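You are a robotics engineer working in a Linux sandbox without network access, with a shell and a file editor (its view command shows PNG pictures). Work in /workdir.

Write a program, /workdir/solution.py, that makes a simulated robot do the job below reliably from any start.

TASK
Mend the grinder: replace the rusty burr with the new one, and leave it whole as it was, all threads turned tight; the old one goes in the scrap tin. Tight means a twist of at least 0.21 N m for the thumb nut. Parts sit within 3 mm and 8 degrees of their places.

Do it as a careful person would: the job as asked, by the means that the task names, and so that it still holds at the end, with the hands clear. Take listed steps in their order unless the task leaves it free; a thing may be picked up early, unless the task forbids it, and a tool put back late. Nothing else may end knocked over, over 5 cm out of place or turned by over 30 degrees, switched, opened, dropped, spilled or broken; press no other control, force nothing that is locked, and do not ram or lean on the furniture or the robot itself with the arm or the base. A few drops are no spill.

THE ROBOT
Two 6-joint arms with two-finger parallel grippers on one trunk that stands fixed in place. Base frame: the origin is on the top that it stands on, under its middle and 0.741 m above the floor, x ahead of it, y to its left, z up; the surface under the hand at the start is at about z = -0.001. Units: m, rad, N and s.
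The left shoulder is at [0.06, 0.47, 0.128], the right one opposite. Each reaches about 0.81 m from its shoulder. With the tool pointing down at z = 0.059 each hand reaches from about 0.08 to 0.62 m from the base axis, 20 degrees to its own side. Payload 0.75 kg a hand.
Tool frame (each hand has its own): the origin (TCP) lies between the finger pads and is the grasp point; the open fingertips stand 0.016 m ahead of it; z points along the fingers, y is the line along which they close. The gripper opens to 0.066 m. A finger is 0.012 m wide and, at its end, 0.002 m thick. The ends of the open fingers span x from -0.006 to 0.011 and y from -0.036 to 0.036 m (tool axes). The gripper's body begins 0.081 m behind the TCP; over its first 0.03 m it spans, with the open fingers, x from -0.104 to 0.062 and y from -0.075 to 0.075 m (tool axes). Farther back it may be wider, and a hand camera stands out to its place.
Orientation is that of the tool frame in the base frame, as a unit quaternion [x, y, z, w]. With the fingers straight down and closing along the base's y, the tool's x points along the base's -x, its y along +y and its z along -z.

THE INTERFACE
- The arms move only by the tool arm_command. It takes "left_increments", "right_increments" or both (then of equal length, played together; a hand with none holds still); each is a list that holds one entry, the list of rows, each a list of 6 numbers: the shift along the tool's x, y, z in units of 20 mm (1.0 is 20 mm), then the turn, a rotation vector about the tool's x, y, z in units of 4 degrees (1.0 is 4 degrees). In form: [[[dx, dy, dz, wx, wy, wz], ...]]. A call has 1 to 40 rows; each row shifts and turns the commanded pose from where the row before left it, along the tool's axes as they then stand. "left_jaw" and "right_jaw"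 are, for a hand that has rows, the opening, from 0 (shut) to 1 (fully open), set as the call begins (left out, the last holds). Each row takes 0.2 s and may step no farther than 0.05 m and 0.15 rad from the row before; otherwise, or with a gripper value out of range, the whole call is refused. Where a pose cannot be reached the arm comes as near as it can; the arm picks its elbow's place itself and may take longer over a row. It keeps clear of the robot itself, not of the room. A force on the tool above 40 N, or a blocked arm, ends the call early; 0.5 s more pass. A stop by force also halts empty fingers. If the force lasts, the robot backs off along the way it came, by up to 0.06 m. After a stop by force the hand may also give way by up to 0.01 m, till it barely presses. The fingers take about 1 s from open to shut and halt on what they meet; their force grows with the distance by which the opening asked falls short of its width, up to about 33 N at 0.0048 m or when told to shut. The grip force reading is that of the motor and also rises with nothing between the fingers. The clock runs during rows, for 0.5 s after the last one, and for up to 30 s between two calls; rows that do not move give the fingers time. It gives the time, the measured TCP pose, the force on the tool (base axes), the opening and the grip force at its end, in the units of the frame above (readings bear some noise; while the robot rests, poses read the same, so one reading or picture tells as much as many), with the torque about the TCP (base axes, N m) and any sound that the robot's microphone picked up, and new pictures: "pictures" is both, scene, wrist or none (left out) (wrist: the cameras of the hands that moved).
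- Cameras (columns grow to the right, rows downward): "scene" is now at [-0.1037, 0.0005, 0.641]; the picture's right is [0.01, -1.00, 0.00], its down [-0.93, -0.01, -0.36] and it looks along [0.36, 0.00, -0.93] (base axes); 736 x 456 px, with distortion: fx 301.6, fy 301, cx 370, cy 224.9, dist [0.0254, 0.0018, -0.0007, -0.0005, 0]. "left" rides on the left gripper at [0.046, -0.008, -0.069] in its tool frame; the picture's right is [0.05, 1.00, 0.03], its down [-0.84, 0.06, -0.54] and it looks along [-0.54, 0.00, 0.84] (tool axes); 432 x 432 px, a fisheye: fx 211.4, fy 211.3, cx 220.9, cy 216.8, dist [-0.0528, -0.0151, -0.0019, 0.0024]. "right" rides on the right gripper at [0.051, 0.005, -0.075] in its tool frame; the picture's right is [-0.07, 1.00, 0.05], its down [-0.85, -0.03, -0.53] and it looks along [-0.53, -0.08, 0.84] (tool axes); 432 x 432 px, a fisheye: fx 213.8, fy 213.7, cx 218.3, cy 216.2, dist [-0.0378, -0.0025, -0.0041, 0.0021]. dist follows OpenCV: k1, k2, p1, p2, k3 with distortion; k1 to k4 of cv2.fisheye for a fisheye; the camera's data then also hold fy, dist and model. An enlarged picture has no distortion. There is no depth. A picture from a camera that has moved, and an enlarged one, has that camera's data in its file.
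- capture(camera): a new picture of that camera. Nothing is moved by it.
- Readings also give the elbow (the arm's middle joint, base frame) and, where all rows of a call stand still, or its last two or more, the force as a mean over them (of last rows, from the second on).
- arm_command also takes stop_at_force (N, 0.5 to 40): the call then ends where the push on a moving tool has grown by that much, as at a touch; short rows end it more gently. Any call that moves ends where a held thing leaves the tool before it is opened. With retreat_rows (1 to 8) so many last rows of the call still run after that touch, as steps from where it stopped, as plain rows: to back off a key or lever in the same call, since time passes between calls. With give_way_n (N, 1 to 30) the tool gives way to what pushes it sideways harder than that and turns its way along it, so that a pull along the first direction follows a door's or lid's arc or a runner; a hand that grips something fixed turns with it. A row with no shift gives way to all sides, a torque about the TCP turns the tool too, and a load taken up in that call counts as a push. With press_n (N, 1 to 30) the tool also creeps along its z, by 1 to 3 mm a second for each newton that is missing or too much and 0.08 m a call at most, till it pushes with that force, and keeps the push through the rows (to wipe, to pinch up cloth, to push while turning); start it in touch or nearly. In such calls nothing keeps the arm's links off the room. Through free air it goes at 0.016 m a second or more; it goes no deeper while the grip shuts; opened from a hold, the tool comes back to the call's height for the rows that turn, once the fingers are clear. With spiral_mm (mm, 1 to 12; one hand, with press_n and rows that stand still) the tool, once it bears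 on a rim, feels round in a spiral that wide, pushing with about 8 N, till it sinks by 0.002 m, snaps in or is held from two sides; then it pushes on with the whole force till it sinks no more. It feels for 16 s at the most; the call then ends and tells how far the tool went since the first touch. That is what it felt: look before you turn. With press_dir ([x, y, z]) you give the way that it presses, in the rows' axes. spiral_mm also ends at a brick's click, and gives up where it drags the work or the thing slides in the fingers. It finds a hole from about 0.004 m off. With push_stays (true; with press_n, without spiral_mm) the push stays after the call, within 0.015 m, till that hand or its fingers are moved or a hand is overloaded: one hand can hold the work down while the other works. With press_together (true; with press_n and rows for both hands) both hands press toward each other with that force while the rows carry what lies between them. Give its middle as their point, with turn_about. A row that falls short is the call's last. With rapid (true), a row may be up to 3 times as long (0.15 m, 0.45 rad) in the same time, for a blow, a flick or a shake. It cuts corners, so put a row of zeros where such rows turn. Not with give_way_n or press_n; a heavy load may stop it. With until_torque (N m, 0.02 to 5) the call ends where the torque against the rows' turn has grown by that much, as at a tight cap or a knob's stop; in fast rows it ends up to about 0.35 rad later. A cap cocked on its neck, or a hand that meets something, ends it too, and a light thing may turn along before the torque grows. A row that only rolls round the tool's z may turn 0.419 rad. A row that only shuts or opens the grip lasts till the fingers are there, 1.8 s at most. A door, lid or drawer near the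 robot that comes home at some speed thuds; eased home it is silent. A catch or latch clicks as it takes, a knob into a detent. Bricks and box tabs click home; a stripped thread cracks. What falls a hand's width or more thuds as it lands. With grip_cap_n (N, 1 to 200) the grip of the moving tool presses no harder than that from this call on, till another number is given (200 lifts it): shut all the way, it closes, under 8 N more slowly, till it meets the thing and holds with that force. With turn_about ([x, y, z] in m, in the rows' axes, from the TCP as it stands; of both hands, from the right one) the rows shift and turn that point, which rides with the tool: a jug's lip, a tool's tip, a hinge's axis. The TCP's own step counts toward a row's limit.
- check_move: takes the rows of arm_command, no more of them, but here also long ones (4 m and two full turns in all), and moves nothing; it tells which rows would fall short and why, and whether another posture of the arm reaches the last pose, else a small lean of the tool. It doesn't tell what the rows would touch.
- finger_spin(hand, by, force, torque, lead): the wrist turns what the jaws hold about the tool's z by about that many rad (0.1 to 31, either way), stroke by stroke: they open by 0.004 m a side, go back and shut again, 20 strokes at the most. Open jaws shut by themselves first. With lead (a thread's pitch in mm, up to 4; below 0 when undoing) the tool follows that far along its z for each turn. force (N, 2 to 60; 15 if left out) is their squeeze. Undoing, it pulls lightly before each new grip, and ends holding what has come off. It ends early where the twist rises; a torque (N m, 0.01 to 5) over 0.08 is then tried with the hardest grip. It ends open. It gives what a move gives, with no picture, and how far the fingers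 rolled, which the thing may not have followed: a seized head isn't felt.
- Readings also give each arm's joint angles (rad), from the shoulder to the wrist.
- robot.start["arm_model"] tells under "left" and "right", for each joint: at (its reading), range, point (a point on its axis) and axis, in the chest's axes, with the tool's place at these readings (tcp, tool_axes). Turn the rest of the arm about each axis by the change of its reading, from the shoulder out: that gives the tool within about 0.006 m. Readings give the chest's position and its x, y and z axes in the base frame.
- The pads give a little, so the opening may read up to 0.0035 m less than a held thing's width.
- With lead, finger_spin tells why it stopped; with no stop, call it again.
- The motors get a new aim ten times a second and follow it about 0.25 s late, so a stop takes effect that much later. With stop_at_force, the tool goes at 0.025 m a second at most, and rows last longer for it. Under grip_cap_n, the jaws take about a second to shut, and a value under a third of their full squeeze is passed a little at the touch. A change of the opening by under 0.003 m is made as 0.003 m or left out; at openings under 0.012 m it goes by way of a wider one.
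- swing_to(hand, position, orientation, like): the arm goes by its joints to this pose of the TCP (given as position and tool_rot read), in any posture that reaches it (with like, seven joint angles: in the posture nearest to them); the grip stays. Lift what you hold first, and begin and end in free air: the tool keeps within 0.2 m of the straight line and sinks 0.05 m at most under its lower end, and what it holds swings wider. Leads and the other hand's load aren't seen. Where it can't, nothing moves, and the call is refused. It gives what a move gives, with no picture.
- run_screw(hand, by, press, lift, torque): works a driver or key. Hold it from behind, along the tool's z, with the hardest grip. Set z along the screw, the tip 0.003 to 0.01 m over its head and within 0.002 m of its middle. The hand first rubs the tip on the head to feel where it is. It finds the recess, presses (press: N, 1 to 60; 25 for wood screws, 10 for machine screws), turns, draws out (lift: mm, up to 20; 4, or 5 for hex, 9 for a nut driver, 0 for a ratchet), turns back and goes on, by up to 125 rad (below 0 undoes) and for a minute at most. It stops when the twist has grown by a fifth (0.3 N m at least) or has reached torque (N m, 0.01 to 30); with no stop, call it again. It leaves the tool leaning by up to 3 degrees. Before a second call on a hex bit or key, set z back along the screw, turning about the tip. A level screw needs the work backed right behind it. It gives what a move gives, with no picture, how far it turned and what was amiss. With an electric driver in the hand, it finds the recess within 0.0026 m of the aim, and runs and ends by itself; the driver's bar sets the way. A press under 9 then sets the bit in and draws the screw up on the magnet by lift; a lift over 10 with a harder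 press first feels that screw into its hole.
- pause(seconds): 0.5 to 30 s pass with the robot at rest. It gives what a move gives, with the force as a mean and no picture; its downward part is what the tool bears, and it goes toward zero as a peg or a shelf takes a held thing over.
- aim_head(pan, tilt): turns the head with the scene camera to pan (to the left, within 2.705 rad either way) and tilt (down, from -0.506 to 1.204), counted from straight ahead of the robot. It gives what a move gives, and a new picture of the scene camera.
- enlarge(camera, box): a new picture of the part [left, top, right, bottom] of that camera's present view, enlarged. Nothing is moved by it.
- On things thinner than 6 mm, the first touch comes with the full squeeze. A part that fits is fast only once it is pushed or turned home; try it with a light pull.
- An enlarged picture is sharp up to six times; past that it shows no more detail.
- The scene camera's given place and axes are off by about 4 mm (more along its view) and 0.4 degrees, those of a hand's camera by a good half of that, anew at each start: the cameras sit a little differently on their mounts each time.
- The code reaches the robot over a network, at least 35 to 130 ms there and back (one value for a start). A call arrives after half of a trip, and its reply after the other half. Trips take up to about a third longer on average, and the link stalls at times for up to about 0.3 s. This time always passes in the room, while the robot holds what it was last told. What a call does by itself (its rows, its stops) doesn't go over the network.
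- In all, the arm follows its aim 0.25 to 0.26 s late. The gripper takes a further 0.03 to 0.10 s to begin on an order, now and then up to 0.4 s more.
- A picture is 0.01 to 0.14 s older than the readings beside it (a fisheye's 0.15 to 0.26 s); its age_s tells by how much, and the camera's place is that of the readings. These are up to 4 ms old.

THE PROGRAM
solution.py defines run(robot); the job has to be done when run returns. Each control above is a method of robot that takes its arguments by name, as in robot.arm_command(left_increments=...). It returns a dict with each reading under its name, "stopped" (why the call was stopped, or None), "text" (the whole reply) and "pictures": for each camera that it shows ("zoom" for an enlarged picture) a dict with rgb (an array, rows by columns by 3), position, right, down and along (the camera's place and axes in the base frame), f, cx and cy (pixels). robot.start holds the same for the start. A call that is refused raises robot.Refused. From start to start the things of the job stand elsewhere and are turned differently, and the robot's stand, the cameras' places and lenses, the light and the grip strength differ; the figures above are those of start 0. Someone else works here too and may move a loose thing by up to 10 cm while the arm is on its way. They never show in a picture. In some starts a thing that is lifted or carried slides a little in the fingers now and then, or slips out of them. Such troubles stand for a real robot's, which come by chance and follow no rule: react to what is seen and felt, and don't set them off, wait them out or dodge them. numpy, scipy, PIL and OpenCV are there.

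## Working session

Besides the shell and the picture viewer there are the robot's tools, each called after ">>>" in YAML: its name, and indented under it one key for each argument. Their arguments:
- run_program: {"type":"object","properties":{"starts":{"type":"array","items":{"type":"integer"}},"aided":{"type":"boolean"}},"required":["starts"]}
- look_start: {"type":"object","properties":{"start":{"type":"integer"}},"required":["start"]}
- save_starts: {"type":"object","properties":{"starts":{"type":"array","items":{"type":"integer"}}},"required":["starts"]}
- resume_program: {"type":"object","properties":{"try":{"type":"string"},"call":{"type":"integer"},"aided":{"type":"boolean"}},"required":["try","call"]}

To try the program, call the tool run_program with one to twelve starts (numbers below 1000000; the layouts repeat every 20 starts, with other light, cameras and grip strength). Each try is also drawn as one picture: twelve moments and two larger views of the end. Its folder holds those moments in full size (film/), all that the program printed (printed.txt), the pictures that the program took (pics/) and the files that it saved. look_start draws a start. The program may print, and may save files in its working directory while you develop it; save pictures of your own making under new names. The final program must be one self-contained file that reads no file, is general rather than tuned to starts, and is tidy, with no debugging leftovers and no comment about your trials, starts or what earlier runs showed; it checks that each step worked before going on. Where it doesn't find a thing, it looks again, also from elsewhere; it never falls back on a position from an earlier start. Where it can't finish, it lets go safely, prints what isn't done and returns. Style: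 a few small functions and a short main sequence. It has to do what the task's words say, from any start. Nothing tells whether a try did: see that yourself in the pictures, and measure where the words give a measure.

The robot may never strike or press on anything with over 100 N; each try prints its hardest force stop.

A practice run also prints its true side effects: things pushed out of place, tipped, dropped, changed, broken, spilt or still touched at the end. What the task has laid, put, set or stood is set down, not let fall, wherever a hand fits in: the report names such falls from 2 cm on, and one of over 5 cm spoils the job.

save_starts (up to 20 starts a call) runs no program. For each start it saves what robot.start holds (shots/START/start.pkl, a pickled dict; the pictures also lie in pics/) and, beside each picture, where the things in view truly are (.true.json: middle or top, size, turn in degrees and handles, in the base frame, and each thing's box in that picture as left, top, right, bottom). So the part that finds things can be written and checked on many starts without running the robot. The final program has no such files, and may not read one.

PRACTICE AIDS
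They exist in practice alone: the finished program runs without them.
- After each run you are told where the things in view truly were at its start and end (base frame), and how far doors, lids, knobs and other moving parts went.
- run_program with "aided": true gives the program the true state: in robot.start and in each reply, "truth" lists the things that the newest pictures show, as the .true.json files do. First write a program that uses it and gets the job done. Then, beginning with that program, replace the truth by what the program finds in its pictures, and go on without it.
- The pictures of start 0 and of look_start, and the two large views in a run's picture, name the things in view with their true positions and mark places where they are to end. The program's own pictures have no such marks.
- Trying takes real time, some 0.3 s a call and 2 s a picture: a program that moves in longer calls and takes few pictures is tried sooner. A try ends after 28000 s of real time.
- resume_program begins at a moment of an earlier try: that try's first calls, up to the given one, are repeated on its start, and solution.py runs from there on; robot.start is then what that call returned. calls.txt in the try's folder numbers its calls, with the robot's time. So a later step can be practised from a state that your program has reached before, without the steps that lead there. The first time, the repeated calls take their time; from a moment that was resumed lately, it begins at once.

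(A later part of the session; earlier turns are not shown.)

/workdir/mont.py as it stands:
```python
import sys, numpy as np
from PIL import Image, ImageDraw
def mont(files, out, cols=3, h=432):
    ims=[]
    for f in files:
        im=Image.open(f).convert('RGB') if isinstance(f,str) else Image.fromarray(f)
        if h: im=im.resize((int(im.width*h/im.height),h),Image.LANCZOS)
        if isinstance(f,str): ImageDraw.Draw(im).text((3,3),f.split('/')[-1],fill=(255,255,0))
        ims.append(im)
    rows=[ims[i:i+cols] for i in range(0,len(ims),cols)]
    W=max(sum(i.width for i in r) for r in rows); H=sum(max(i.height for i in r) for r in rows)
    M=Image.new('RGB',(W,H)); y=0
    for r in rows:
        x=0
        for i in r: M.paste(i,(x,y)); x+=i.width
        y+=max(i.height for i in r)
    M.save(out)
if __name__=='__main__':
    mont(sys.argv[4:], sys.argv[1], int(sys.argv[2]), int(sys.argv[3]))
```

```bash
cd /workdir && ls -la . dev runs && cat dev/vis.py
```

```text
.:
total 52
drwxr-xr-x  7 agent agent  4096 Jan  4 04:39 .
drwxr-xr-x 22 root  root   4096 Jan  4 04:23 ..
drwxr-xr-x  2 agent agent  4096 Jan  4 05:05 dev
-rw-r--r--  1 agent agent   816 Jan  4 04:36 mont.py
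drwxr-xr-x  2 agent agent  4096 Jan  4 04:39 pics
drwxr-xr-x 14 agent agent  4096 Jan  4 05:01 runs
drwxr-xr-x 22 agent agent  4096 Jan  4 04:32 shots
-rw-r--r--  1 agent agent 17184 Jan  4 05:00 solution.py
drwxr-xr-x  3 agent agent  4096 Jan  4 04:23 start0

dev:
total 279756
drwxr-xr-x 2 agent agent      4096 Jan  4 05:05 .
drwxr-xr-x 7 agent agent      4096 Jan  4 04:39 ..
-rw-r--r-- 1 agent agent 143127343 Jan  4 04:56 ba.pkl
-rw-r--r-- 1 agent agent      4165 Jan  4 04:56 ba.py
-rw-r--r-- 1 agent agent 143134498 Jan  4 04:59 ba2.pkl
-rw-r--r-- 1 agent agent      2133 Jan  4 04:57 ba2.py
-rw-r--r-- 1 agent agent      2174 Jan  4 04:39 dv.py
-rw-r--r-- 1 agent agent       808 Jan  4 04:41 e1.py
-rw-r--r-- 1 agent agent      1356 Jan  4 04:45 e2.py
-rw-r--r-- 1 agent agent      2879 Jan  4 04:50 e3.py
-rw-r--r-- 1 agent agent      2007 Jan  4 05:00 e4.py
-rw-r--r-- 1 agent agent    114871 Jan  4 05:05 em.pkl
-rw-r--r-- 1 agent agent      1299 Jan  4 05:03 em.py
-rw-r--r-- 1 agent agent       884 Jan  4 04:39 m1.py
-rwxr-xr-x 1 agent agent        55 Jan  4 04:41 mk.sh
-rw-r--r-- 1 agent agent       560 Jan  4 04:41 model0.py
-rw-r--r-- 1 agent agent      1616 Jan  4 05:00 parts.py
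-rw-r--r-- 1 agent agent      3122 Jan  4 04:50 rough.py
-rw-r--r-- 1 agent agent     10439 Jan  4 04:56 vis.py

runs:
total 56
drwxr-xr-x 14 agent agent 4096 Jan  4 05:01 .
drwxr-xr-x  7 agent agent 4096 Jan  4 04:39 ..
drwxr-xr-x  4 agent agent 4096 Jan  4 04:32 002_start0
drwxr-xr-x  4 agent agent 4096 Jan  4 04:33 003_start0
drwxr-xr-x  4 agent agent 4096 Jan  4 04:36 004_start4
drwxr-xr-x  4 agent agent 4096 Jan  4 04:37 005_start4
drwxr-xr-x  4 agent agent 4096 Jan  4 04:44 006_start4
drwxr-xr-x  4 agent agent 4096 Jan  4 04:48 007_start4
drwxr-xr-x  4 agent agent 4096 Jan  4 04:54 008_start4
drwxr-xr-x  4 agent agent 4096 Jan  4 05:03 009_start16
drwxr-xr-x  4 agent agent 4096 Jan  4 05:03 009_start18
drwxr-xr-x  4 agent agent 4096 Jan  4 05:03 009_start4
drwxr-xr-x  4 agent agent 4096 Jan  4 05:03 009_start7
drwxr-xr-x  4 agent agent 4096 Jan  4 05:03 009_start9
import cv2
import numpy as np
from scipy.ndimage import gaussian_filter1d
from scipy.spatial.transform import Rotation

MM = 0.001
X, Y, Z = np.eye(3)


# ---------------------------------------------------------------- poses (4 x 4 matrices)

def pose(position=(0, 0, 0), turn=(0, 0, 0)):
    T = np.eye(4)
    T[:3, :3], T[:3, 3] = Rotation.from_rotvec(turn).as_matrix(), position
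    return T


def step(v):
    return pose(v[:3], v[3:])


def unstep(T):
    return np.r_[T[:3, 3], Rotation.from_matrix(T[:3, :3]).as_rotvec()]


def apply(T, points):
    return np.asarray(points) @ T[:3, :3].T + T[:3, 3]


def unit(v):
    return v / (np.linalg.norm(v, axis=-1, keepdims=True) + 1e-12)


inv = np.linalg.inv


# ---------------------------------------------------------------- shapes (mm)

class Lathe:
    """A turned solid with a closed (radius, height) outline. The corners in `rings` show as circles, the sides in
    `limbs` as silhouettes; `lobes` makes its outermost radius wave eight times round."""

    def __init__(self, outline, rings, limbs=(), at=(0, 0, 0), turn=(0, 0, 0), lobes=0):
        self.outline, self.pose = np.array(outline, float) * MM, pose(np.array(at) * MM, np.radians(turn))
        self.rings, self.limbs, self.lobes = rings, limbs, lobes * MM
        corners = np.minimum(self.outline, (self.outline[:, 0].max() - self.lobes, 1))
        section = cv2.fillPoly(np.zeros((800, 300), np.uint8), [np.int32(np.round(corners * 4000)) + (0, 2)], 1)
        self.section = cv2.erode(section, np.ones((5, 5), np.uint8))

    def holds(self, points):
        p = apply(inv(self.pose), points) * 4000
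        row, column = np.clip(p[..., 2] + 2.5, 0, 799), np.minimum(np.hypot(p[..., 0], p[..., 1]) + 0.5, 299)
        return self.section[row.astype(int), column.astype(int)] > 0

    def edges(self, eye):
        for r, z in self.outline[list(self.rings)]:
            a = np.linspace(0, 2 * np.pi, 64 if self.lobes else int(24 + r / MM * 1.6), endpoint=False) + [[0], [1e-3]]
            r = r + self.lobes * np.cos(8 * a) * (r == self.outline[:, 0].max())
            points, ahead = apply(self.pose, np.stack([r * np.cos(a), r * np.sin(a), 0 * a + z], -1))
            yield points, unit(ahead - points)
        x, y, h = apply(inv(self.pose), eye)
        for i in self.limbs:
            (r0, z0), (r1, z1) = self.outline[i:i + 2]
            cosine = (r0 + (r1 - r0) * (h - z0) / (z1 - z0)) / np.hypot(x, y)
            for a in np.arctan2(y, x) + np.array([1, -1]) * np.arccos(cosine) if abs(cosine) < 0.95 else ():
                out = np.array([np.cos(a), np.sin(a), 0])
                yield line(*apply(self.pose, [r0 * out + z0 * Z, r1 * out + z1 * Z]))


class Block:
    """A box between two corners; `solid` is false for a hole."""

    def __init__(self, low, high, axes=(0, 1, 2), solid=True):
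        self.ends, self.axes, self.solid = np.array([low, high]) * MM, axes, solid

    def holds(self, p):
        return np.all((p > self.ends[0] + 0.3 * MM) & (p < self.ends[1] - 0.3 * MM), axis=-1) & self.solid

    def edges(self, eye):
        for axis in self.axes:
            for i, j in ((0, 0), (0, 1), (1, 0), (1, 1)):
                ends = self.ends.copy()
                ends[:, axis - 1], ends[:, axis - 2] = ends[i, axis - 1], ends[j, axis - 2]
                yield line(*ends)


def line(a, b):
    n = int(5 + np.linalg.norm(b - a) / (4 * MM))
    return a + np.outer((np.arange(n) + 0.5) / n, b - a), np.tile(unit(b - a), (n, 1))


def all_edges(model, eye):
    return [np.vstack(column) for column in zip(*(edge for shape in model for edge in shape.edges(eye)))]


def in_sight(points, eye, bodies):
    """Which of the points no (model, pose) hides from `eye`."""
    reach = np.linalg.norm(eye - points, axis=1)[:, None, None]
    rays = points[:, None] + unit(eye - points)[:, None] * np.minimum(np.arange(0.001, 0.2, 0.0015)[:, None], reach)
    seen = np.ones(len(points), bool)
    for model, T in bodies:
        for shape in model:
            seen[seen] = ~shape.holds(apply(inv(T), rays[seen])).any(1)
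    return seen


# ---------------------------------------------------------------- pictures

class View:
    """A picture with its camera; `pose` takes camera axes (right, down, along) to the frame in use."""

    def __init__(self, picture, correction=np.eye(4)):
        self.rgb = np.ascontiguousarray(picture['rgb'][..., :3])
        self.size = np.array(self.rgb.shape[1::-1])
        self.f = np.array([picture['f'], picture.get('fy', picture['f'])])
        self.centre = np.array([picture['cx'], picture['cy']])
        self.dist, self.fisheye = np.array(picture.get('dist', np.zeros(5)), float), picture.get('model') == 'fisheye'
        axes = Rotation.from_matrix(np.array([picture[k] for k in ('right', 'down', 'along')]).T)
        self.pose = correction @ pose(picture['position'], axes.as_rotvec())
        self.tones = cv2.GaussianBlur(np.log(self.rgb.astype(np.float32) + 25), (0, 0), 0.8)

    def project(self, points):
        p, k = apply(inv(self.pose), points), self.dist
        if self.fisheye:
            r = np.hypot(p[..., 0], p[..., 1])[..., None] + 1e-12
            t = np.arctan2(r, p[..., 2:])
            return self.centre + self.f * p[..., :2] / r * t * np.polyval([*k[3::-1], 1], t * t)
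        q = p[..., :2] / np.maximum(p[..., 2:], 1e-3)
        rr = np.sum(q * q, -1, keepdims=True)
        q = q * (1 + k[0] * rr + k[1] * rr * rr + 2 * (q @ k[3:1:-1])[..., None]) + rr * k[3:1:-1]
        return self.centre + self.f * q

    def shows(self, pixels, margin=3):
        return np.all((pixels > margin) & (pixels < self.size - 1 - margin), axis=-1)

    def sample(self, image, pixels):
        pixels = pixels.astype(np.float32)
        return cv2.remap(image, pixels[..., 0], pixels[..., 1], cv2.INTER_LINEAR, borderMode=cv2.BORDER_REPLICATE)

    def edge_maps(self, spread):
        """For eight directions, how sure it is that an edge crosses that way within `spread` pixels."""
        gx, gy = (cv2.Sobel(self.tones, cv2.CV_32F, *d) / 8 for d in ((1, 0), (0, 1)))
        xx, yy, xy = ((a * b).sum(2) for a, b in ((gx, gx), (gy, gy), (gx, gy)))
        contrast, angle = np.hypot(xx - yy, 2 * xy), np.arctan2(2 * xy, xx - yy)
        disc = cv2.getStructuringElement(cv2.MORPH_ELLIPSE, (2 * int(spread / 2) + 1,) * 2)
        maps = (contrast / (contrast + 0.003) * np.maximum(np.cos(angle - k * np.pi / 4), 0) ** 2 for k in range(8))
        return np.array([cv2.GaussianBlur(cv2.dilate(m.astype(np.float32), disc), (0, 0), spread / 2) for m in maps])

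    def edge_offsets(self, pixels, normals, reach):
        """How far along its normal each pixel is from the likeliest edge, and that edge's weight."""
        s = np.arange(-int(reach) - 3, int(reach) + 4.0)
        rays = pixels[:, None] + normals[:, None] * s[:, None]
        profile = sum(self.sample(self.tones, rays + k * normals[:, None, ::-1] * (1, -1)) for k in (-2, -1, 0, 1, 2)) / 5
        g = np.linalg.norm(profile[:, 2:] - profile[:, :-2], axis=2) / 2
        before, peak, after = g[:, :-2], g[:, 1:-1], g[:, 2:]
        weight = peak ** 2 / (peak ** 2 + 0.04 ** 2) * ((peak >= before) & (peak > after) & (peak > 0.015))
        where = s[2:-2] + 0.5 * (after - before) / np.maximum(2 * peak - before - after, 1e-6)
        best = np.arange(len(g)), np.argmax(weight * np.exp(-(s[2:-2] / reach) ** 2), axis=1)
        return np.clip(where[best], -99, 99), weight[best]


def edge_terms(view, model, T, others):
    """Pixels, normals and the pixels' change with a small step of the model's pose."""
    points, tangents = all_edges(model, (inv(T) @ view.pose)[:3, 3])
    pixels = view.project(apply(T, points))
    keep = view.shows(pixels)
    keep[keep] = in_sight(apply(T, points[keep]), view.pose[:3, 3], [(model, T), *others])
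    points, tangents, pixels = points[keep], tangents[keep], pixels[keep]
    normals = unit(view.project(apply(T, points + 1e-5 * tangents)) - pixels)[:, ::-1] * (1, -1)
    slopes = np.stack([view.project(apply(T @ step(d), points)) - pixels for d in np.eye(6) * 1e-5], -1) / 1e-5
    return pixels, normals, slopes


def search(views, model, T, spread, others=()):
    """The pose within the covariance `spread` of T whose edges lie best on those of the pictures."""
    rng = np.random.default_rng(0)
    terms = [(v, *edge_terms(v, model, T, others)) for v in views]
    terms = [t for t in terms if len(t[1])]
    mean, cloud = np.zeros(6), spread
    if not terms:
        return T
    for _ in range(6):
        steps = rng.multivariate_normal(mean, cloud, 1500)
        score = -0.002 * np.sum(steps @ inv(spread) * steps, 1) * sum(len(t[1]) for t in terms)
        for view, pixels, normals, slopes in terms:
            moves = np.einsum('nij,mj->mni', slopes, steps).astype(np.float32)
            maps = view.edge_maps(np.clip(moves.std(0).mean() / 3, 1.5, 10))
            u, v = np.moveaxis(np.clip(pixels + moves + 0.5, 0, view.size - 1).astype(int), -1, 0)
            way = np.round(np.arctan2(normals[:, 1], normals[:, 0]) / np.pi * 8).astype(int) % 8
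            score += maps[way, v, u].sum(1)
        elite = steps[np.argsort(-score)[:40]]
        mean, cloud = elite.mean(0), 1.3 * np.cov(elite.T) + 0.02 * cloud
    return T @ step(elite[0])


def refine(views, model, T, guess, spread, others=(), reaches=(6, 4, 3, 2, 2)):
    """Fit the model's edges to the pictures, starting at T; gives the pose, its covariance and the share of edges found."""
    for reach in reaches:
        rows, offsets, weights = [np.zeros((0, 6))], [[]], [[]]
        for view in views:
            pixels, normals, slopes = edge_terms(view, model, T, others)
            if len(pixels):
                offset, weight = view.edge_offsets(pixels, normals, reach)
                rows.append(np.einsum('ni,nij->nj', normals, slopes)), offsets.append(offset), weights.append(weight)
        J, offset, weight = np.vstack(rows), np.concatenate(offsets), np.concatenate(weights)
        back, d = unstep(inv(T) @ guess), np.zeros(6)
        for _ in range(4):
            w = weight / (1 + ((offset - J @ d) / (0.4 * reach)) ** 2) ** 2 / 4
            covariance = inv(J.T * w @ J + inv(spread))
            d = covariance @ (J.T @ (w * offset) + inv(spread) @ back)
        T = T @ step(d)
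    return T, covariance, np.sum((np.abs(offset - J @ d) < 1.5) * np.minimum(2 * weight, 1)) / max(len(offset), 30)
```

```bash
cd /workdir && cat dev/parts.py dev/dv.py dev/rough.py dev/e3.py dev/mk.sh
```

```text
def square_hole(half, height):
    return Block((-half, -half, height), (half, half, height), (0, 1), solid=False)


BASE = [Lathe([(0, 0), (57.6, 0), (57.6, 7.3), (42, 8), (34.1, 29), (35.6, 60), (39.7, 66), (39.7, 74.3), (35.85, 75),
               (35.85, 83), (28.8, 83), (28.8, 75), (0, 75)], (1, 2, 7, 9, 10), (3, 4, 6, 8)),
        *(Lathe([(0, 7), (3.6, 7), (3.6, 12.2), (0, 12.2)], (2,), at=(x, y, 0)) for x in (35.4, -35.4) for y in (35.4, -35.4)),
        Lathe([(0, 0), (10.5, 0), (10.5, 35), (0, 35)], (2,), (1,), at=(0, -30, 52.5), turn=(112, 0, 0)),
        Block((-4.25, -4.25, 75), (4.25, 4.25, 164)),
        Lathe([(0, 164), (3.8, 164), (3.8, 175.3), (3.05, 176.8), (0, 176.8)], (3,), (1,))]
HOPPER = [Lathe([(22.3, 0), (26.7, 0), (26.7, 32), (45.85, 67.9), (42.3, 67.9), (22.3, 32)], (1, 3, 4, 5), (1, 2)),
          Lathe([(6.9, 54), (12.5, 54), (12.5, 78), (6.9, 78)], (2, 3), (1,)),
          Block((12, -4.9, 62), (42, 4.9, 67.3), ()), Block((-42, -4.9, 62), (-12, 4.9, 67.3), ()),
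          Block((-42, -4.9, 67.3), (42, 4.9, 67.3), (0,), solid=False)]
CRANK = [Lathe([(5, 0), (14, 0), (14, 12), (5, 12)], (1, 2), (1,)), square_hole(4.8, 12),
         Block((13, -7.1, 1.2), (77, 7.1, 5.7), (0,)),
         Lathe([(0, 6), (6.5, 6), (6.5, 16), (10.8, 20.5), (10.8, 33), (8, 36), (0, 36)], (3, 4), (3,), at=(69.9, 0, 0))]
NUT = [Lathe([(4.25, 0), (9.8, 0), (9.8, 5.5), (14.68, 5.5), (14.68, 17), (4.25, 17)], (1, 3, 4, 5), (1,), lobes=1.07)]
BURR = [Lathe([(5, 0), (18.9, 0), (18.9, 4.5), (11, 25.6), (10.5, 25.6), (10.5, 44), (5, 44)], (1, 4, 5), (1, 2, 4)),
        square_hole(4.84, 44)]
import json, sys, glob, pickle
sys.path.insert(0,'/workdir'); sys.path.insert(0,'/workdir/dev')
from vis import *
from PIL import Image
from mont import mont
np.set_printoptions(precision=4, suppress=True, linewidth=160)
def load(path):
    path=path.replace('.png','')
    d=json.load(open(path+'.json')); d['rgb']=np.array(Image.open(path+'.png').convert('RGB')); return d
def pic(run,n):
    return load(glob.glob(f'/workdir/runs/{run:03d}_*/pics/{n:03d}_*.png')[0])
def draw(view, items, others=(), k=2, img=None):
    im=cv2.resize(view.rgb,None,fx=k,fy=k,interpolation=cv2.INTER_CUBIC) if img is None else img
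    for n,(model,T) in enumerate(items):
        px,nr,_=edge_terms(view,model,T,list(others)+[it for j,it in enumerate(items) if j!=n])
        if not len(px): continue
        off,w=view.edge_offsets(px,nr,2)
        for p,o,ww in zip(px,off,w):
            q=(p+0.5)*k-0.5
            cv2.circle(im,(int(round(q[0]*16)),int(round(q[1]*16))),20,(0,255,255) if abs(o)<1.5 and ww>0.2 else (255,0,255),-1,cv2.LINE_AA,4)
    return im
def cov(mm,deg):
    return np.diag(np.r_[np.broadcast_to(mm,3)*MM,np.radians(np.broadcast_to(deg,3))]**2)
def carry(spread,A):
    # covariance of a step in frame a -> step in frame b, where A is the pose of a in b
    R,p=A[:3,:3],A[:3,3]; M=np.zeros((6,6)); M[:3,:3]=M[3:,3:]=R; M[:3,3:]=np.cross(p,R.T).T
    return M@spread@M.T
def fmt(T):
    v=unstep(T); return f'{np.round(v[:3]*1000,1)} mm {np.round(np.degrees(v[3:]),2)} deg'
def rectify(view,G,k=6,w=70,z0=-10,z1=200):
    eye=(inv(G)@view.pose)[:3,3]; side=unit(np.cross(Z,eye*[1,1,0]))
    r,z=np.meshgrid(np.arange(-w*k,w*k)/k,np.arange(z1*k,z0*k,-1)/k)
    P=(r[...,None]*side+z[...,None]*Z)*MM
    px=view.project(apply(G,P)); im=view.sample(view.rgb,px)*view.shows(px,0)[...,None].astype(np.uint8)
    im=np.ascontiguousarray(im)
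    for rr in range(-w+10,w,10):
        for zz in range(z0+10,z1,10):
            cv2.drawMarker(im,((rr+w)*k,(z1-zz)*k),(255,255,255),cv2.MARKER_CROSS,5)
        cv2.putText(im,str(rr),((rr+w)*k-8,12),0,0.4,(0,255,255))
    for zz in range(z0+10,z1,10): cv2.putText(im,str(zz),(0,(z1-zz)*k+4),0,0.4,(0,255,255))
    return im
np.set_printoptions(precision=4, suppress=True, linewidth=150)
def cov(mm,deg):
    return np.diag(np.r_[np.broadcast_to(mm,3)*MM,np.radians(np.broadcast_to(deg,3))]**2)
def carry(spread,A):
    R,p=A[:3,:3],A[:3,3]; M=np.zeros((6,6)); M[:3,:3]=M[3:,3:]=R; M[:3,3:]=np.cross(p,R.T).T
    return M@spread@M.T
def fmt(T):
    v=unstep(T); return f'{np.round(v[:3]*1000,1)} mm {np.round(np.degrees(v[3:]),2)} deg'
def tool(p,yaw,tilt=0):
    return pose(p,yaw*Z)@pose(turn=(np.pi-tilt)*Y)
class Arm:
    def __init__(s,robot,side):
        s.robot,s.side=robot,side; s.r=robot.start; s.D=np.eye(4); s.pic=robot.start['pictures'][side]; s.mount=inv(s.read())@View(s.pic).pose
    def read(s): return pose(s.r[s.side+'_position'],Rotation.from_quat(s.r[s.side+'_tool_rot']).as_rotvec())
    def true(s):
        T=s.read(); T[:3,3]+=s.D[:3,3]; T[:3,:3]=s.D[:3,:3]@T[:3,:3]; return T
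    def cmd(s,goal):
        T=goal.copy(); T[:3,3]-=s.D[:3,3]; T[:3,:3]=s.D[:3,:3].T@T[:3,:3]; return T
    def say(s,tag):
        print(tag,'t',s.r['t'],s.true()[:3,3],'F',s.r[s.side+'_ft_force'],s.r[s.side+'_ft_torque'],'w',s.r[s.side+'_grip_width'],s.r[s.side+'_grip_force'],s.r['stopped'],{k:v for k,v in s.r.items() if not k.startswith(('left','right','chest','head','truth','pictures','text','t','stopped'))})
    def rows(s,rows,jaw=None,**kw):
        kw[s.side+'_increments']=[[list(map(float,r)) for r in rows]]
        if jaw is not None: kw[s.side+'_jaw']=jaw
        s.r=s.robot.arm_command(**kw); return s.r
    def go(s,goal,n=1,size=0.02,**kw):
        for i in range(n):
            d=unstep(inv(s.read())@s.cmd(goal))
            k=int(min(40,max(1,np.ceil(max(np.linalg.norm(d[:3])/size,np.linalg.norm(d[3:])/0.12)))))
            P=[step(d*j/k) for j in range(k+1)]
            s.rows([unstep(inv(a)@b)/np.r_[[0.02]*3,[np.radians(4)]*3] for a,b in zip(P,P[1:])],**kw)
    def jaw(s,w,**kw): return s.rows([[0]*6]*2,jaw=w,**kw)
    def zoom(s,p,radius):
        v=View(s.pic); v.pose=s.true()@s.mount
        c=v.project(np.array(p)); h=max(36,v.f[0]*radius/np.linalg.norm(v.pose[:3,3]-p))
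        b=np.clip(np.r_[c-h,c+h],0,432).astype(int)
        z=View(s.robot.enlarge(camera=s.side,box=b.tolist())['pictures']['zoom']); z.pose=v.pose
        return z
    def locate(s,model,G,sp=(8,3)):
        s.rows([[0]*6]); v=s.zoom(apply(G,(0,0,0.1)),0.09)
        S=carry(cov(*sp),inv(G)@s.true())
        T=search([v],model,G,S); T,C,q=refine([v],model,T,G,S)
        N=G@inv(T)@s.true(); s.D[:3,3]=N[:3,3]-s.read()[:3,3]; s.D[:3,:3]=N[:3,:3]@s.read()[:3,:3].T
        print('locate',round(q,2),fmt(s.D),s.r[s.side+'_joint angles'])
def scene_zoom(robot,p,h=38):
    c=View(robot.start['pictures']['scene']).project(np.array(p))
    return robot.enlarge(camera='scene',box=[int(c[0]-h*1.6),int(c[1]-h),int(c[0]+h*1.6),int(c[1]+h)])

def tr(r,names=None):
    return [(t['name'][:9],t['centre'],t['yaw'],t['tilt']) for t in r['truth'] if 'centre' in t and (names is None or t['name'] in names)]
def roll(a,by,lead=0,**kw):
    n=int(np.ceil(abs(by)/0.4))
    a.rows([[0,0,by/n/(2*np.pi)*lead/20,0,0,np.degrees(by/n)/4]]*n,**kw)
def run(robot):
    T={t['name']:t for t in robot.start['truth']}
    h=T['brass hopper']; G=pose([*h['centre'][:2],h['foot_top_z'][0]-0.075],np.radians(h['yaw'])*Z)
    a=Arm(robot,'right'); l=Arm(robot,'left'); g=G[:3,3]
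    yaw=np.arctan2(g[1]+0.47,g[0]-0.06); M=BASE+HOPPER+CRANK+NUT
    ly=np.arctan2(g[1]-0.47,g[0]-0.06); e=np.array([np.cos(ly),np.sin(ly),0])
    l.go(tool(g-0.2*e+0.3*Z,ly,0.5)); l.go(tool(g-0.15*e+0.17*Z,ly,0.9),2); l.locate(M,G)
    def side(z=0.17,r=0.055):
        l.r=a.r; l.zoom(g+z*Z,r)
    a.go(tool(g+0.26*Z,yaw),2); a.locate(M,G)
    a.go(tool(g+0.21*Z,yaw),2); a.locate(M,G,(4,1.5))
    a.go(tool(g+0.186*Z,yaw),3,jaw=0.7); a.say('at nut'); side()
    for i in range(8):
        roll(a,2.75 if i==0 else 5.5)
        a.jaw(0,grip_cap_n=20); 
        roll(a,-5.5,1.25); a.say('rolled')
        if i<7: a.jaw(0.7)
    roll(a,2.75); side()
    a.rows([[0,0,-1,0,0,0]]*2); a.zoom(g+0.21*Z,0.04); side(0.19); scene_zoom(robot,g+0.17*Z)
    def put(p,z,yaw):
        t=a.true()[:3,3]
        a.go(tool([p[0],p[1],t[2]],yaw)); a.go(tool([p[0],p[1],z+0.02],yaw),2)
        a.go(tool([p[0],p[1],z-0.01],yaw),stop_at_force=8); a.say('put')
        a.zoom(a.true()[:3,3],0.06); a.jaw(0.8); a.go(tool([p[0],p[1],z+0.05],yaw)); a.zoom(np.r_[p,z/2],0.06); scene_zoom(robot,np.r_[p,z/2])
        print(tr(robot.capture(camera='scene')))
        a.go(tool([p[0],p[1],0.26],yaw))
    put((0.25,-0.22),0.022,0.9)
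    y2=np.radians(h['yaw']+180)
    a.go(tool(g+0.26*Z,y2)); a.go(tool(g+0.2*Z,y2),2); a.locate(BASE+HOPPER,G,(4,1.5)); a.zoom(g+0.17*Z,0.04)
    a.go(tool(g+0.169*Z,y2),3,jaw=0.7); a.jaw(0,grip_cap_n=200); a.say('crank'); side(); a.zoom(g+0.17*Z,0.07)
    a.go(tool(g+0.22*Z,y2),size=0.005); a.say('lifted'); side(0.19); a.zoom(g+0.21*Z,0.07); scene_zoom(robot,g+0.17*Z); print(tr(robot.capture(camera='scene')))
    put((0.10,-0.25),0.017,y2)
    a.go(tool(g+0.26*Z,y2)); a.go(tool(g+0.2*Z,y2),2); a.locate(BASE+HOPPER,G,(4,1.5)); a.zoom(g+0.17*Z,0.04); side(); scene_zoom(robot,g+0.17*Z)
    a.go(tool(g+0.152*Z,y2),3,jaw=0.7); a.jaw(0); a.say('hopper'); side(); a.zoom(g+0.14*Z,0.07)
    for z in (0.18,0.21,0.24,0.28):
        a.go(tool(g+z*Z,y2),size=0.005); a.say('lifted'); print(tr(robot.capture(camera='scene'),['brass hopper']))
    side(0.19,0.09); a.zoom(g+0.26*Z,0.07); scene_zoom(robot,g+0.17*Z)
    put((0.28,-0.31),0.077,0.9)
    a.go(tool(g+0.26*Z,y2)); a.go(tool(g+0.2*Z,y2),2); a.locate(BASE,G,(4,1.5)); a.zoom(g+0.17*Z,0.02); side(0.17,0.02); side(0.1); scene_zoom(robot,g+0.13*Z)
    a.go(tool(g+0.118*Z,y2),3,jaw=0.7); a.jaw(0); a.say('burr'); side(0.12); a.zoom(g+0.1*Z,0.07)
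    for z in (0.15,0.19,0.24):
        a.go(tool(g+z*Z,y2),size=0.005); a.say('lifted'); print(tr(robot.capture(camera='scene'),['rusty burr']))
    side(0.19); side(0.1); a.zoom(g+0.2*Z,0.05); scene_zoom(robot,g+0.2*Z); scene_zoom(robot,g+0.08*Z)
#!/bin/bash
cd /workdir/dev; cat "$@" > ../solution.py
```

```bash
cd /workdir && python3 mont.py pics/ov.png 4 330 $(for i in 0 1 2 3 4 5 6 7 8 9 10 11 12 13 14 15 16 17 18 19; do echo shots/$i/pics/000_scene.png; done) && ls runs/008_start4/pics | head -100 && cat shots/0/pics/000_scene.true.json && cat dev/e4.py dev/em.py
```

```text
000_left.json
000_left.png
000_right.json
000_right.png
000_scene.json
000_scene.png
006_zoom.json
006_zoom.png
011_zoom.json
011_zoom.png
015_zoom.json
015_zoom.png
020_zoom.json
020_zoom.png
065_zoom.json
065_zoom.png
067_zoom.json
067_zoom.png
068_zoom.json
068_zoom.png
069_zoom.json
069_zoom.png
075_zoom.json
075_zoom.png
079_zoom.json
079_zoom.png
080_zoom.json
080_zoom.png
081_scene.json
081_scene.png
088_zoom.json
088_zoom.png
089_zoom.json
089_zoom.png
095_zoom.json
095_zoom.png
096_zoom.json
096_zoom.png
098_zoom.json
098_zoom.png
099_zoom.json
099_zoom.png
100_zoom.json
100_zoom.png
101_scene.json
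101_scene.png
107_zoom.json
107_zoom.png
110_zoom.json
110_zoom.png
111_zoom.json
111_zoom.png
112_scene.json
112_scene.png
119_zoom.json
119_zoom.png
120_zoom.json
120_zoom.png
121_zoom.json
121_zoom.png
122_zoom.json
122_zoom.png
127_zoom.json
127_zoom.png
128_zoom.json
128_zoom.png
131_scene.json
131_scene.png
133_scene.json
133_scene.png
135_scene.json
135_scene.png
137_scene.json
137_scene.png
138_zoom.json
138_zoom.png
139_zoom.json
139_zoom.png
140_zoom.json
140_zoom.png
146_zoom.json
146_zoom.png
149_zoom.json
149_zoom.png
150_zoom.json
150_zoom.png
151_scene.json
151_scene.png
157_zoom.json
157_zoom.png
158_zoom.json
158_zoom.png
160_zoom.json
160_zoom.png
161_zoom.json
161_zoom.png
162_zoom.json
162_zoom.png
167_zoom.json
167_zoom.png
{"time_s": 0.0, "things": [{"name": "new burr", "centre": [0.245, -0.106, 0.021], "size": [0.038, 0.038, 0.044], "yaw": -53.0, "tilt": 0, "foot_top_z": [-0.001, 0.043], "box": [408, 170, 424, 190]}, {"name": "brass hopper", "centre": [0.181, 0.019, 0.113], "size": [0.092, 0.092, 0.078], "yaw": -87.0, "tilt": 0, "foot_top_z": [0.074, 0.152], "box": [337, 155, 386, 204]}, {"name": "grinder handle", "centre": [0.183, -0.014, 0.169], "size": [0.095, 0.028, 0.036], "yaw": -87.0, "tilt": 1, "foot_top_z": [0.15, 0.189], "box": [354, 157, 407, 180]}, {"name": "thumb nut", "centre": [0.181, 0.019, 0.173], "size": [0.031, 0.031, 0.017], "yaw": 83.0, "tilt": 0, "foot_top_z": [0.165, 0.182], "box": [351, 158, 370, 176]}, {"name": "rusty burr", "centre": [0.181, 0.019, 0.096], "size": [0.038, 0.038, 0.044], "yaw": -87.0, "tilt": 0, "foot_top_z": [0.074, 0.118], "box": [353, 184, 372, 196]}, {"name": "scrap tin", "top": [0.112, 0.29, 0.003], "size": [0.12, 0.09], "yaw": -56.0}, {"name": "scrap tin", "centre": [0.112, 0.29, 0.013], "size": [0.13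, 0.1, 0.028], "yaw": -56.0, "tilt": 0, "foot_top_z": [-0.001, 0.027], "box": [200, 200, 276, 268]}, {"name": "leaflet", "centre": [0.478, -0.184, 0.132], "size": [0.42, 0.193, 0.265], "yaw": -101.0, "tilt": 0, "foot_top_z": [-0.001, 0.264], "box": [356, -12, 594, 148]}]}import json
def run(robot):
    T={t['name']:t for t in robot.start['truth']}
    h=T['brass hopper']; G=pose([*h['centre'][:2],h['foot_top_z'][0]-0.075],np.radians(h['yaw'])*Z); g=G[:3,3]
    print('G',json.dumps(G.tolist())); print('MODEL',json.dumps(robot.start['arm_model']))
    rng=np.random.default_rng(1)
    R,L=Arm(robot,'right'),Arm(robot,'left')
    L.go(tool([0.25,0.42,0.33],0))
    for a,sy in ((R,-0.47),(L,0.47)):
        S=np.array([0.06,sy,0.128]); n=0
        todo=[]
        while len(todo)<(20 if sy<0 else 10):
            p=g+np.r_[rng.uniform(-0.12,0.0),np.sign(sy)*rng.uniform(0,0.22),rng.uniform(0.23,0.29)]
            low=len(todo)%2==1
            if low: p=g+np.r_[rng.uniform(-0.12,0.0),np.sign(sy)*rng.uniform(0.17,0.26),rng.uniform(0.09,0.13)]
            if p[0]<0.12: continue
            az=np.arctan2(*(p-S)[1::-1]); P=tool(p,az+rng.uniform(-0.6,0.6),rng.choice([0,0,0.25,0.5]))
            if not low and rng.random()<0.4: P=tool(p,az+rng.uniform(-2.6,2.6),0)
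            w=apply(P,(0,0,-0.2))
            if 0.27<np.linalg.norm(w-S)<0.58 and np.hypot(*(w-S)[:2])>0.2: todo.append(P)
        for P in todo:
            t=a.read()
            if t[2,3]<0.2: t[2,3]=0.24; a.go(t)
            U=P.copy(); U[2,3]=max(P[2,3],0.24)
            try: a.r=robot.swing_to(hand=a.side,position=U[:3,3].tolist(),orientation=Rotation.from_matrix(U[:3,:3]).as_quat().tolist(),like=[abs(np.arctan2(*(P[:3,3]-S)[1::-1])),0,0,1.5,0,1.5,0])
            except robot.Refused as e: print('refused',e); continue
            a.go(P); a.rows([[0]*6]); v=a.zoom(g+0.1*Z,0.105)
            print('OBS',json.dumps(dict(side=a.side,f=v.f[0],c=v.centre.tolist(),**{k:a.r[a.side+'_'+k] for k in ('position','tool_rot','joint angles','ft_force','ft_torque')})))
        t=a.read(); t[2,3]=max(0.26,t[2,3]); a.go(t); P=tool([0.25,sy*0.9,0.33],0)
        a.r=robot.swing_to(hand=a.side,position=P[:3,3].tolist(),orientation=Rotation.from_matrix(P[:3,:3]).as_quat().tolist(),like=[0,0,0,1.5,0,1.5,0])
from dv import *
exec(open('parts.py').read())
from ba import Moved
def stack(*items): return [Moved(sh,pose(Z*z*MM)) for m,z in items for sh in m]
M=stack((BASE,0),(HOPPER,75),(BURR,75),(CRANK[:1],153))
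OTH=stack((CRANK[1:],153),(NUT,165))
out={}
for st in (4,16,9,18,7):
    d=f'../runs/009_start{st}'; L=open(d+'/printed.txt').read().splitlines()
    G=np.array(json.loads(L[0][2:])); am=json.loads(L[1][6:]); obs=[json.loads(l[4:]) for l in L if l.startswith('OBS')]
    zs=sorted(glob.glob(d+'/pics/*zoom.png')); assert len(zs)==len(obs)
    res=[]; last={}
    for o,z in zip(obs,zs):
        v=View(load(z)); Tr=pose(o['position'],Rotation.from_quat(o['tool_rot']).as_rotvec())
        if v.f[0]<190: continue
        S=carry(cov(7,3.5),inv(G)@Tr); oth=[(OTH,G)]
        T=search([v],M,G,S,oth); oth=[(OTH,T)]
        T,C,q=refine([v],M,T,G,S,oth)
        Tt=G@inv(T)@Tr; Ct=carry(C,inv(Tr)@T)
        dp=(Tt[:3,3]-Tr[:3,3])*1000; dr=np.degrees(Rotation.from_matrix(Tt[:3,:3]@Tr[:3,:3].T).as_rotvec())
        res.append(dict(o,Tr=Tr,Tt=Tt,q=q,C=Ct))
        if st in (4,16): print(st,o['side'][0],np.round(np.delete(o['joint angles'],2),2),f'{q:.2f}',dp.round(1),dr.round(1),(np.sqrt(np.diag(Ct))*[1e3,1e3,1e3,57,57,57]).round(1))
    out[st]=(G,am,res)
pickle.dump(out,open('em.pkl','wb'))
```

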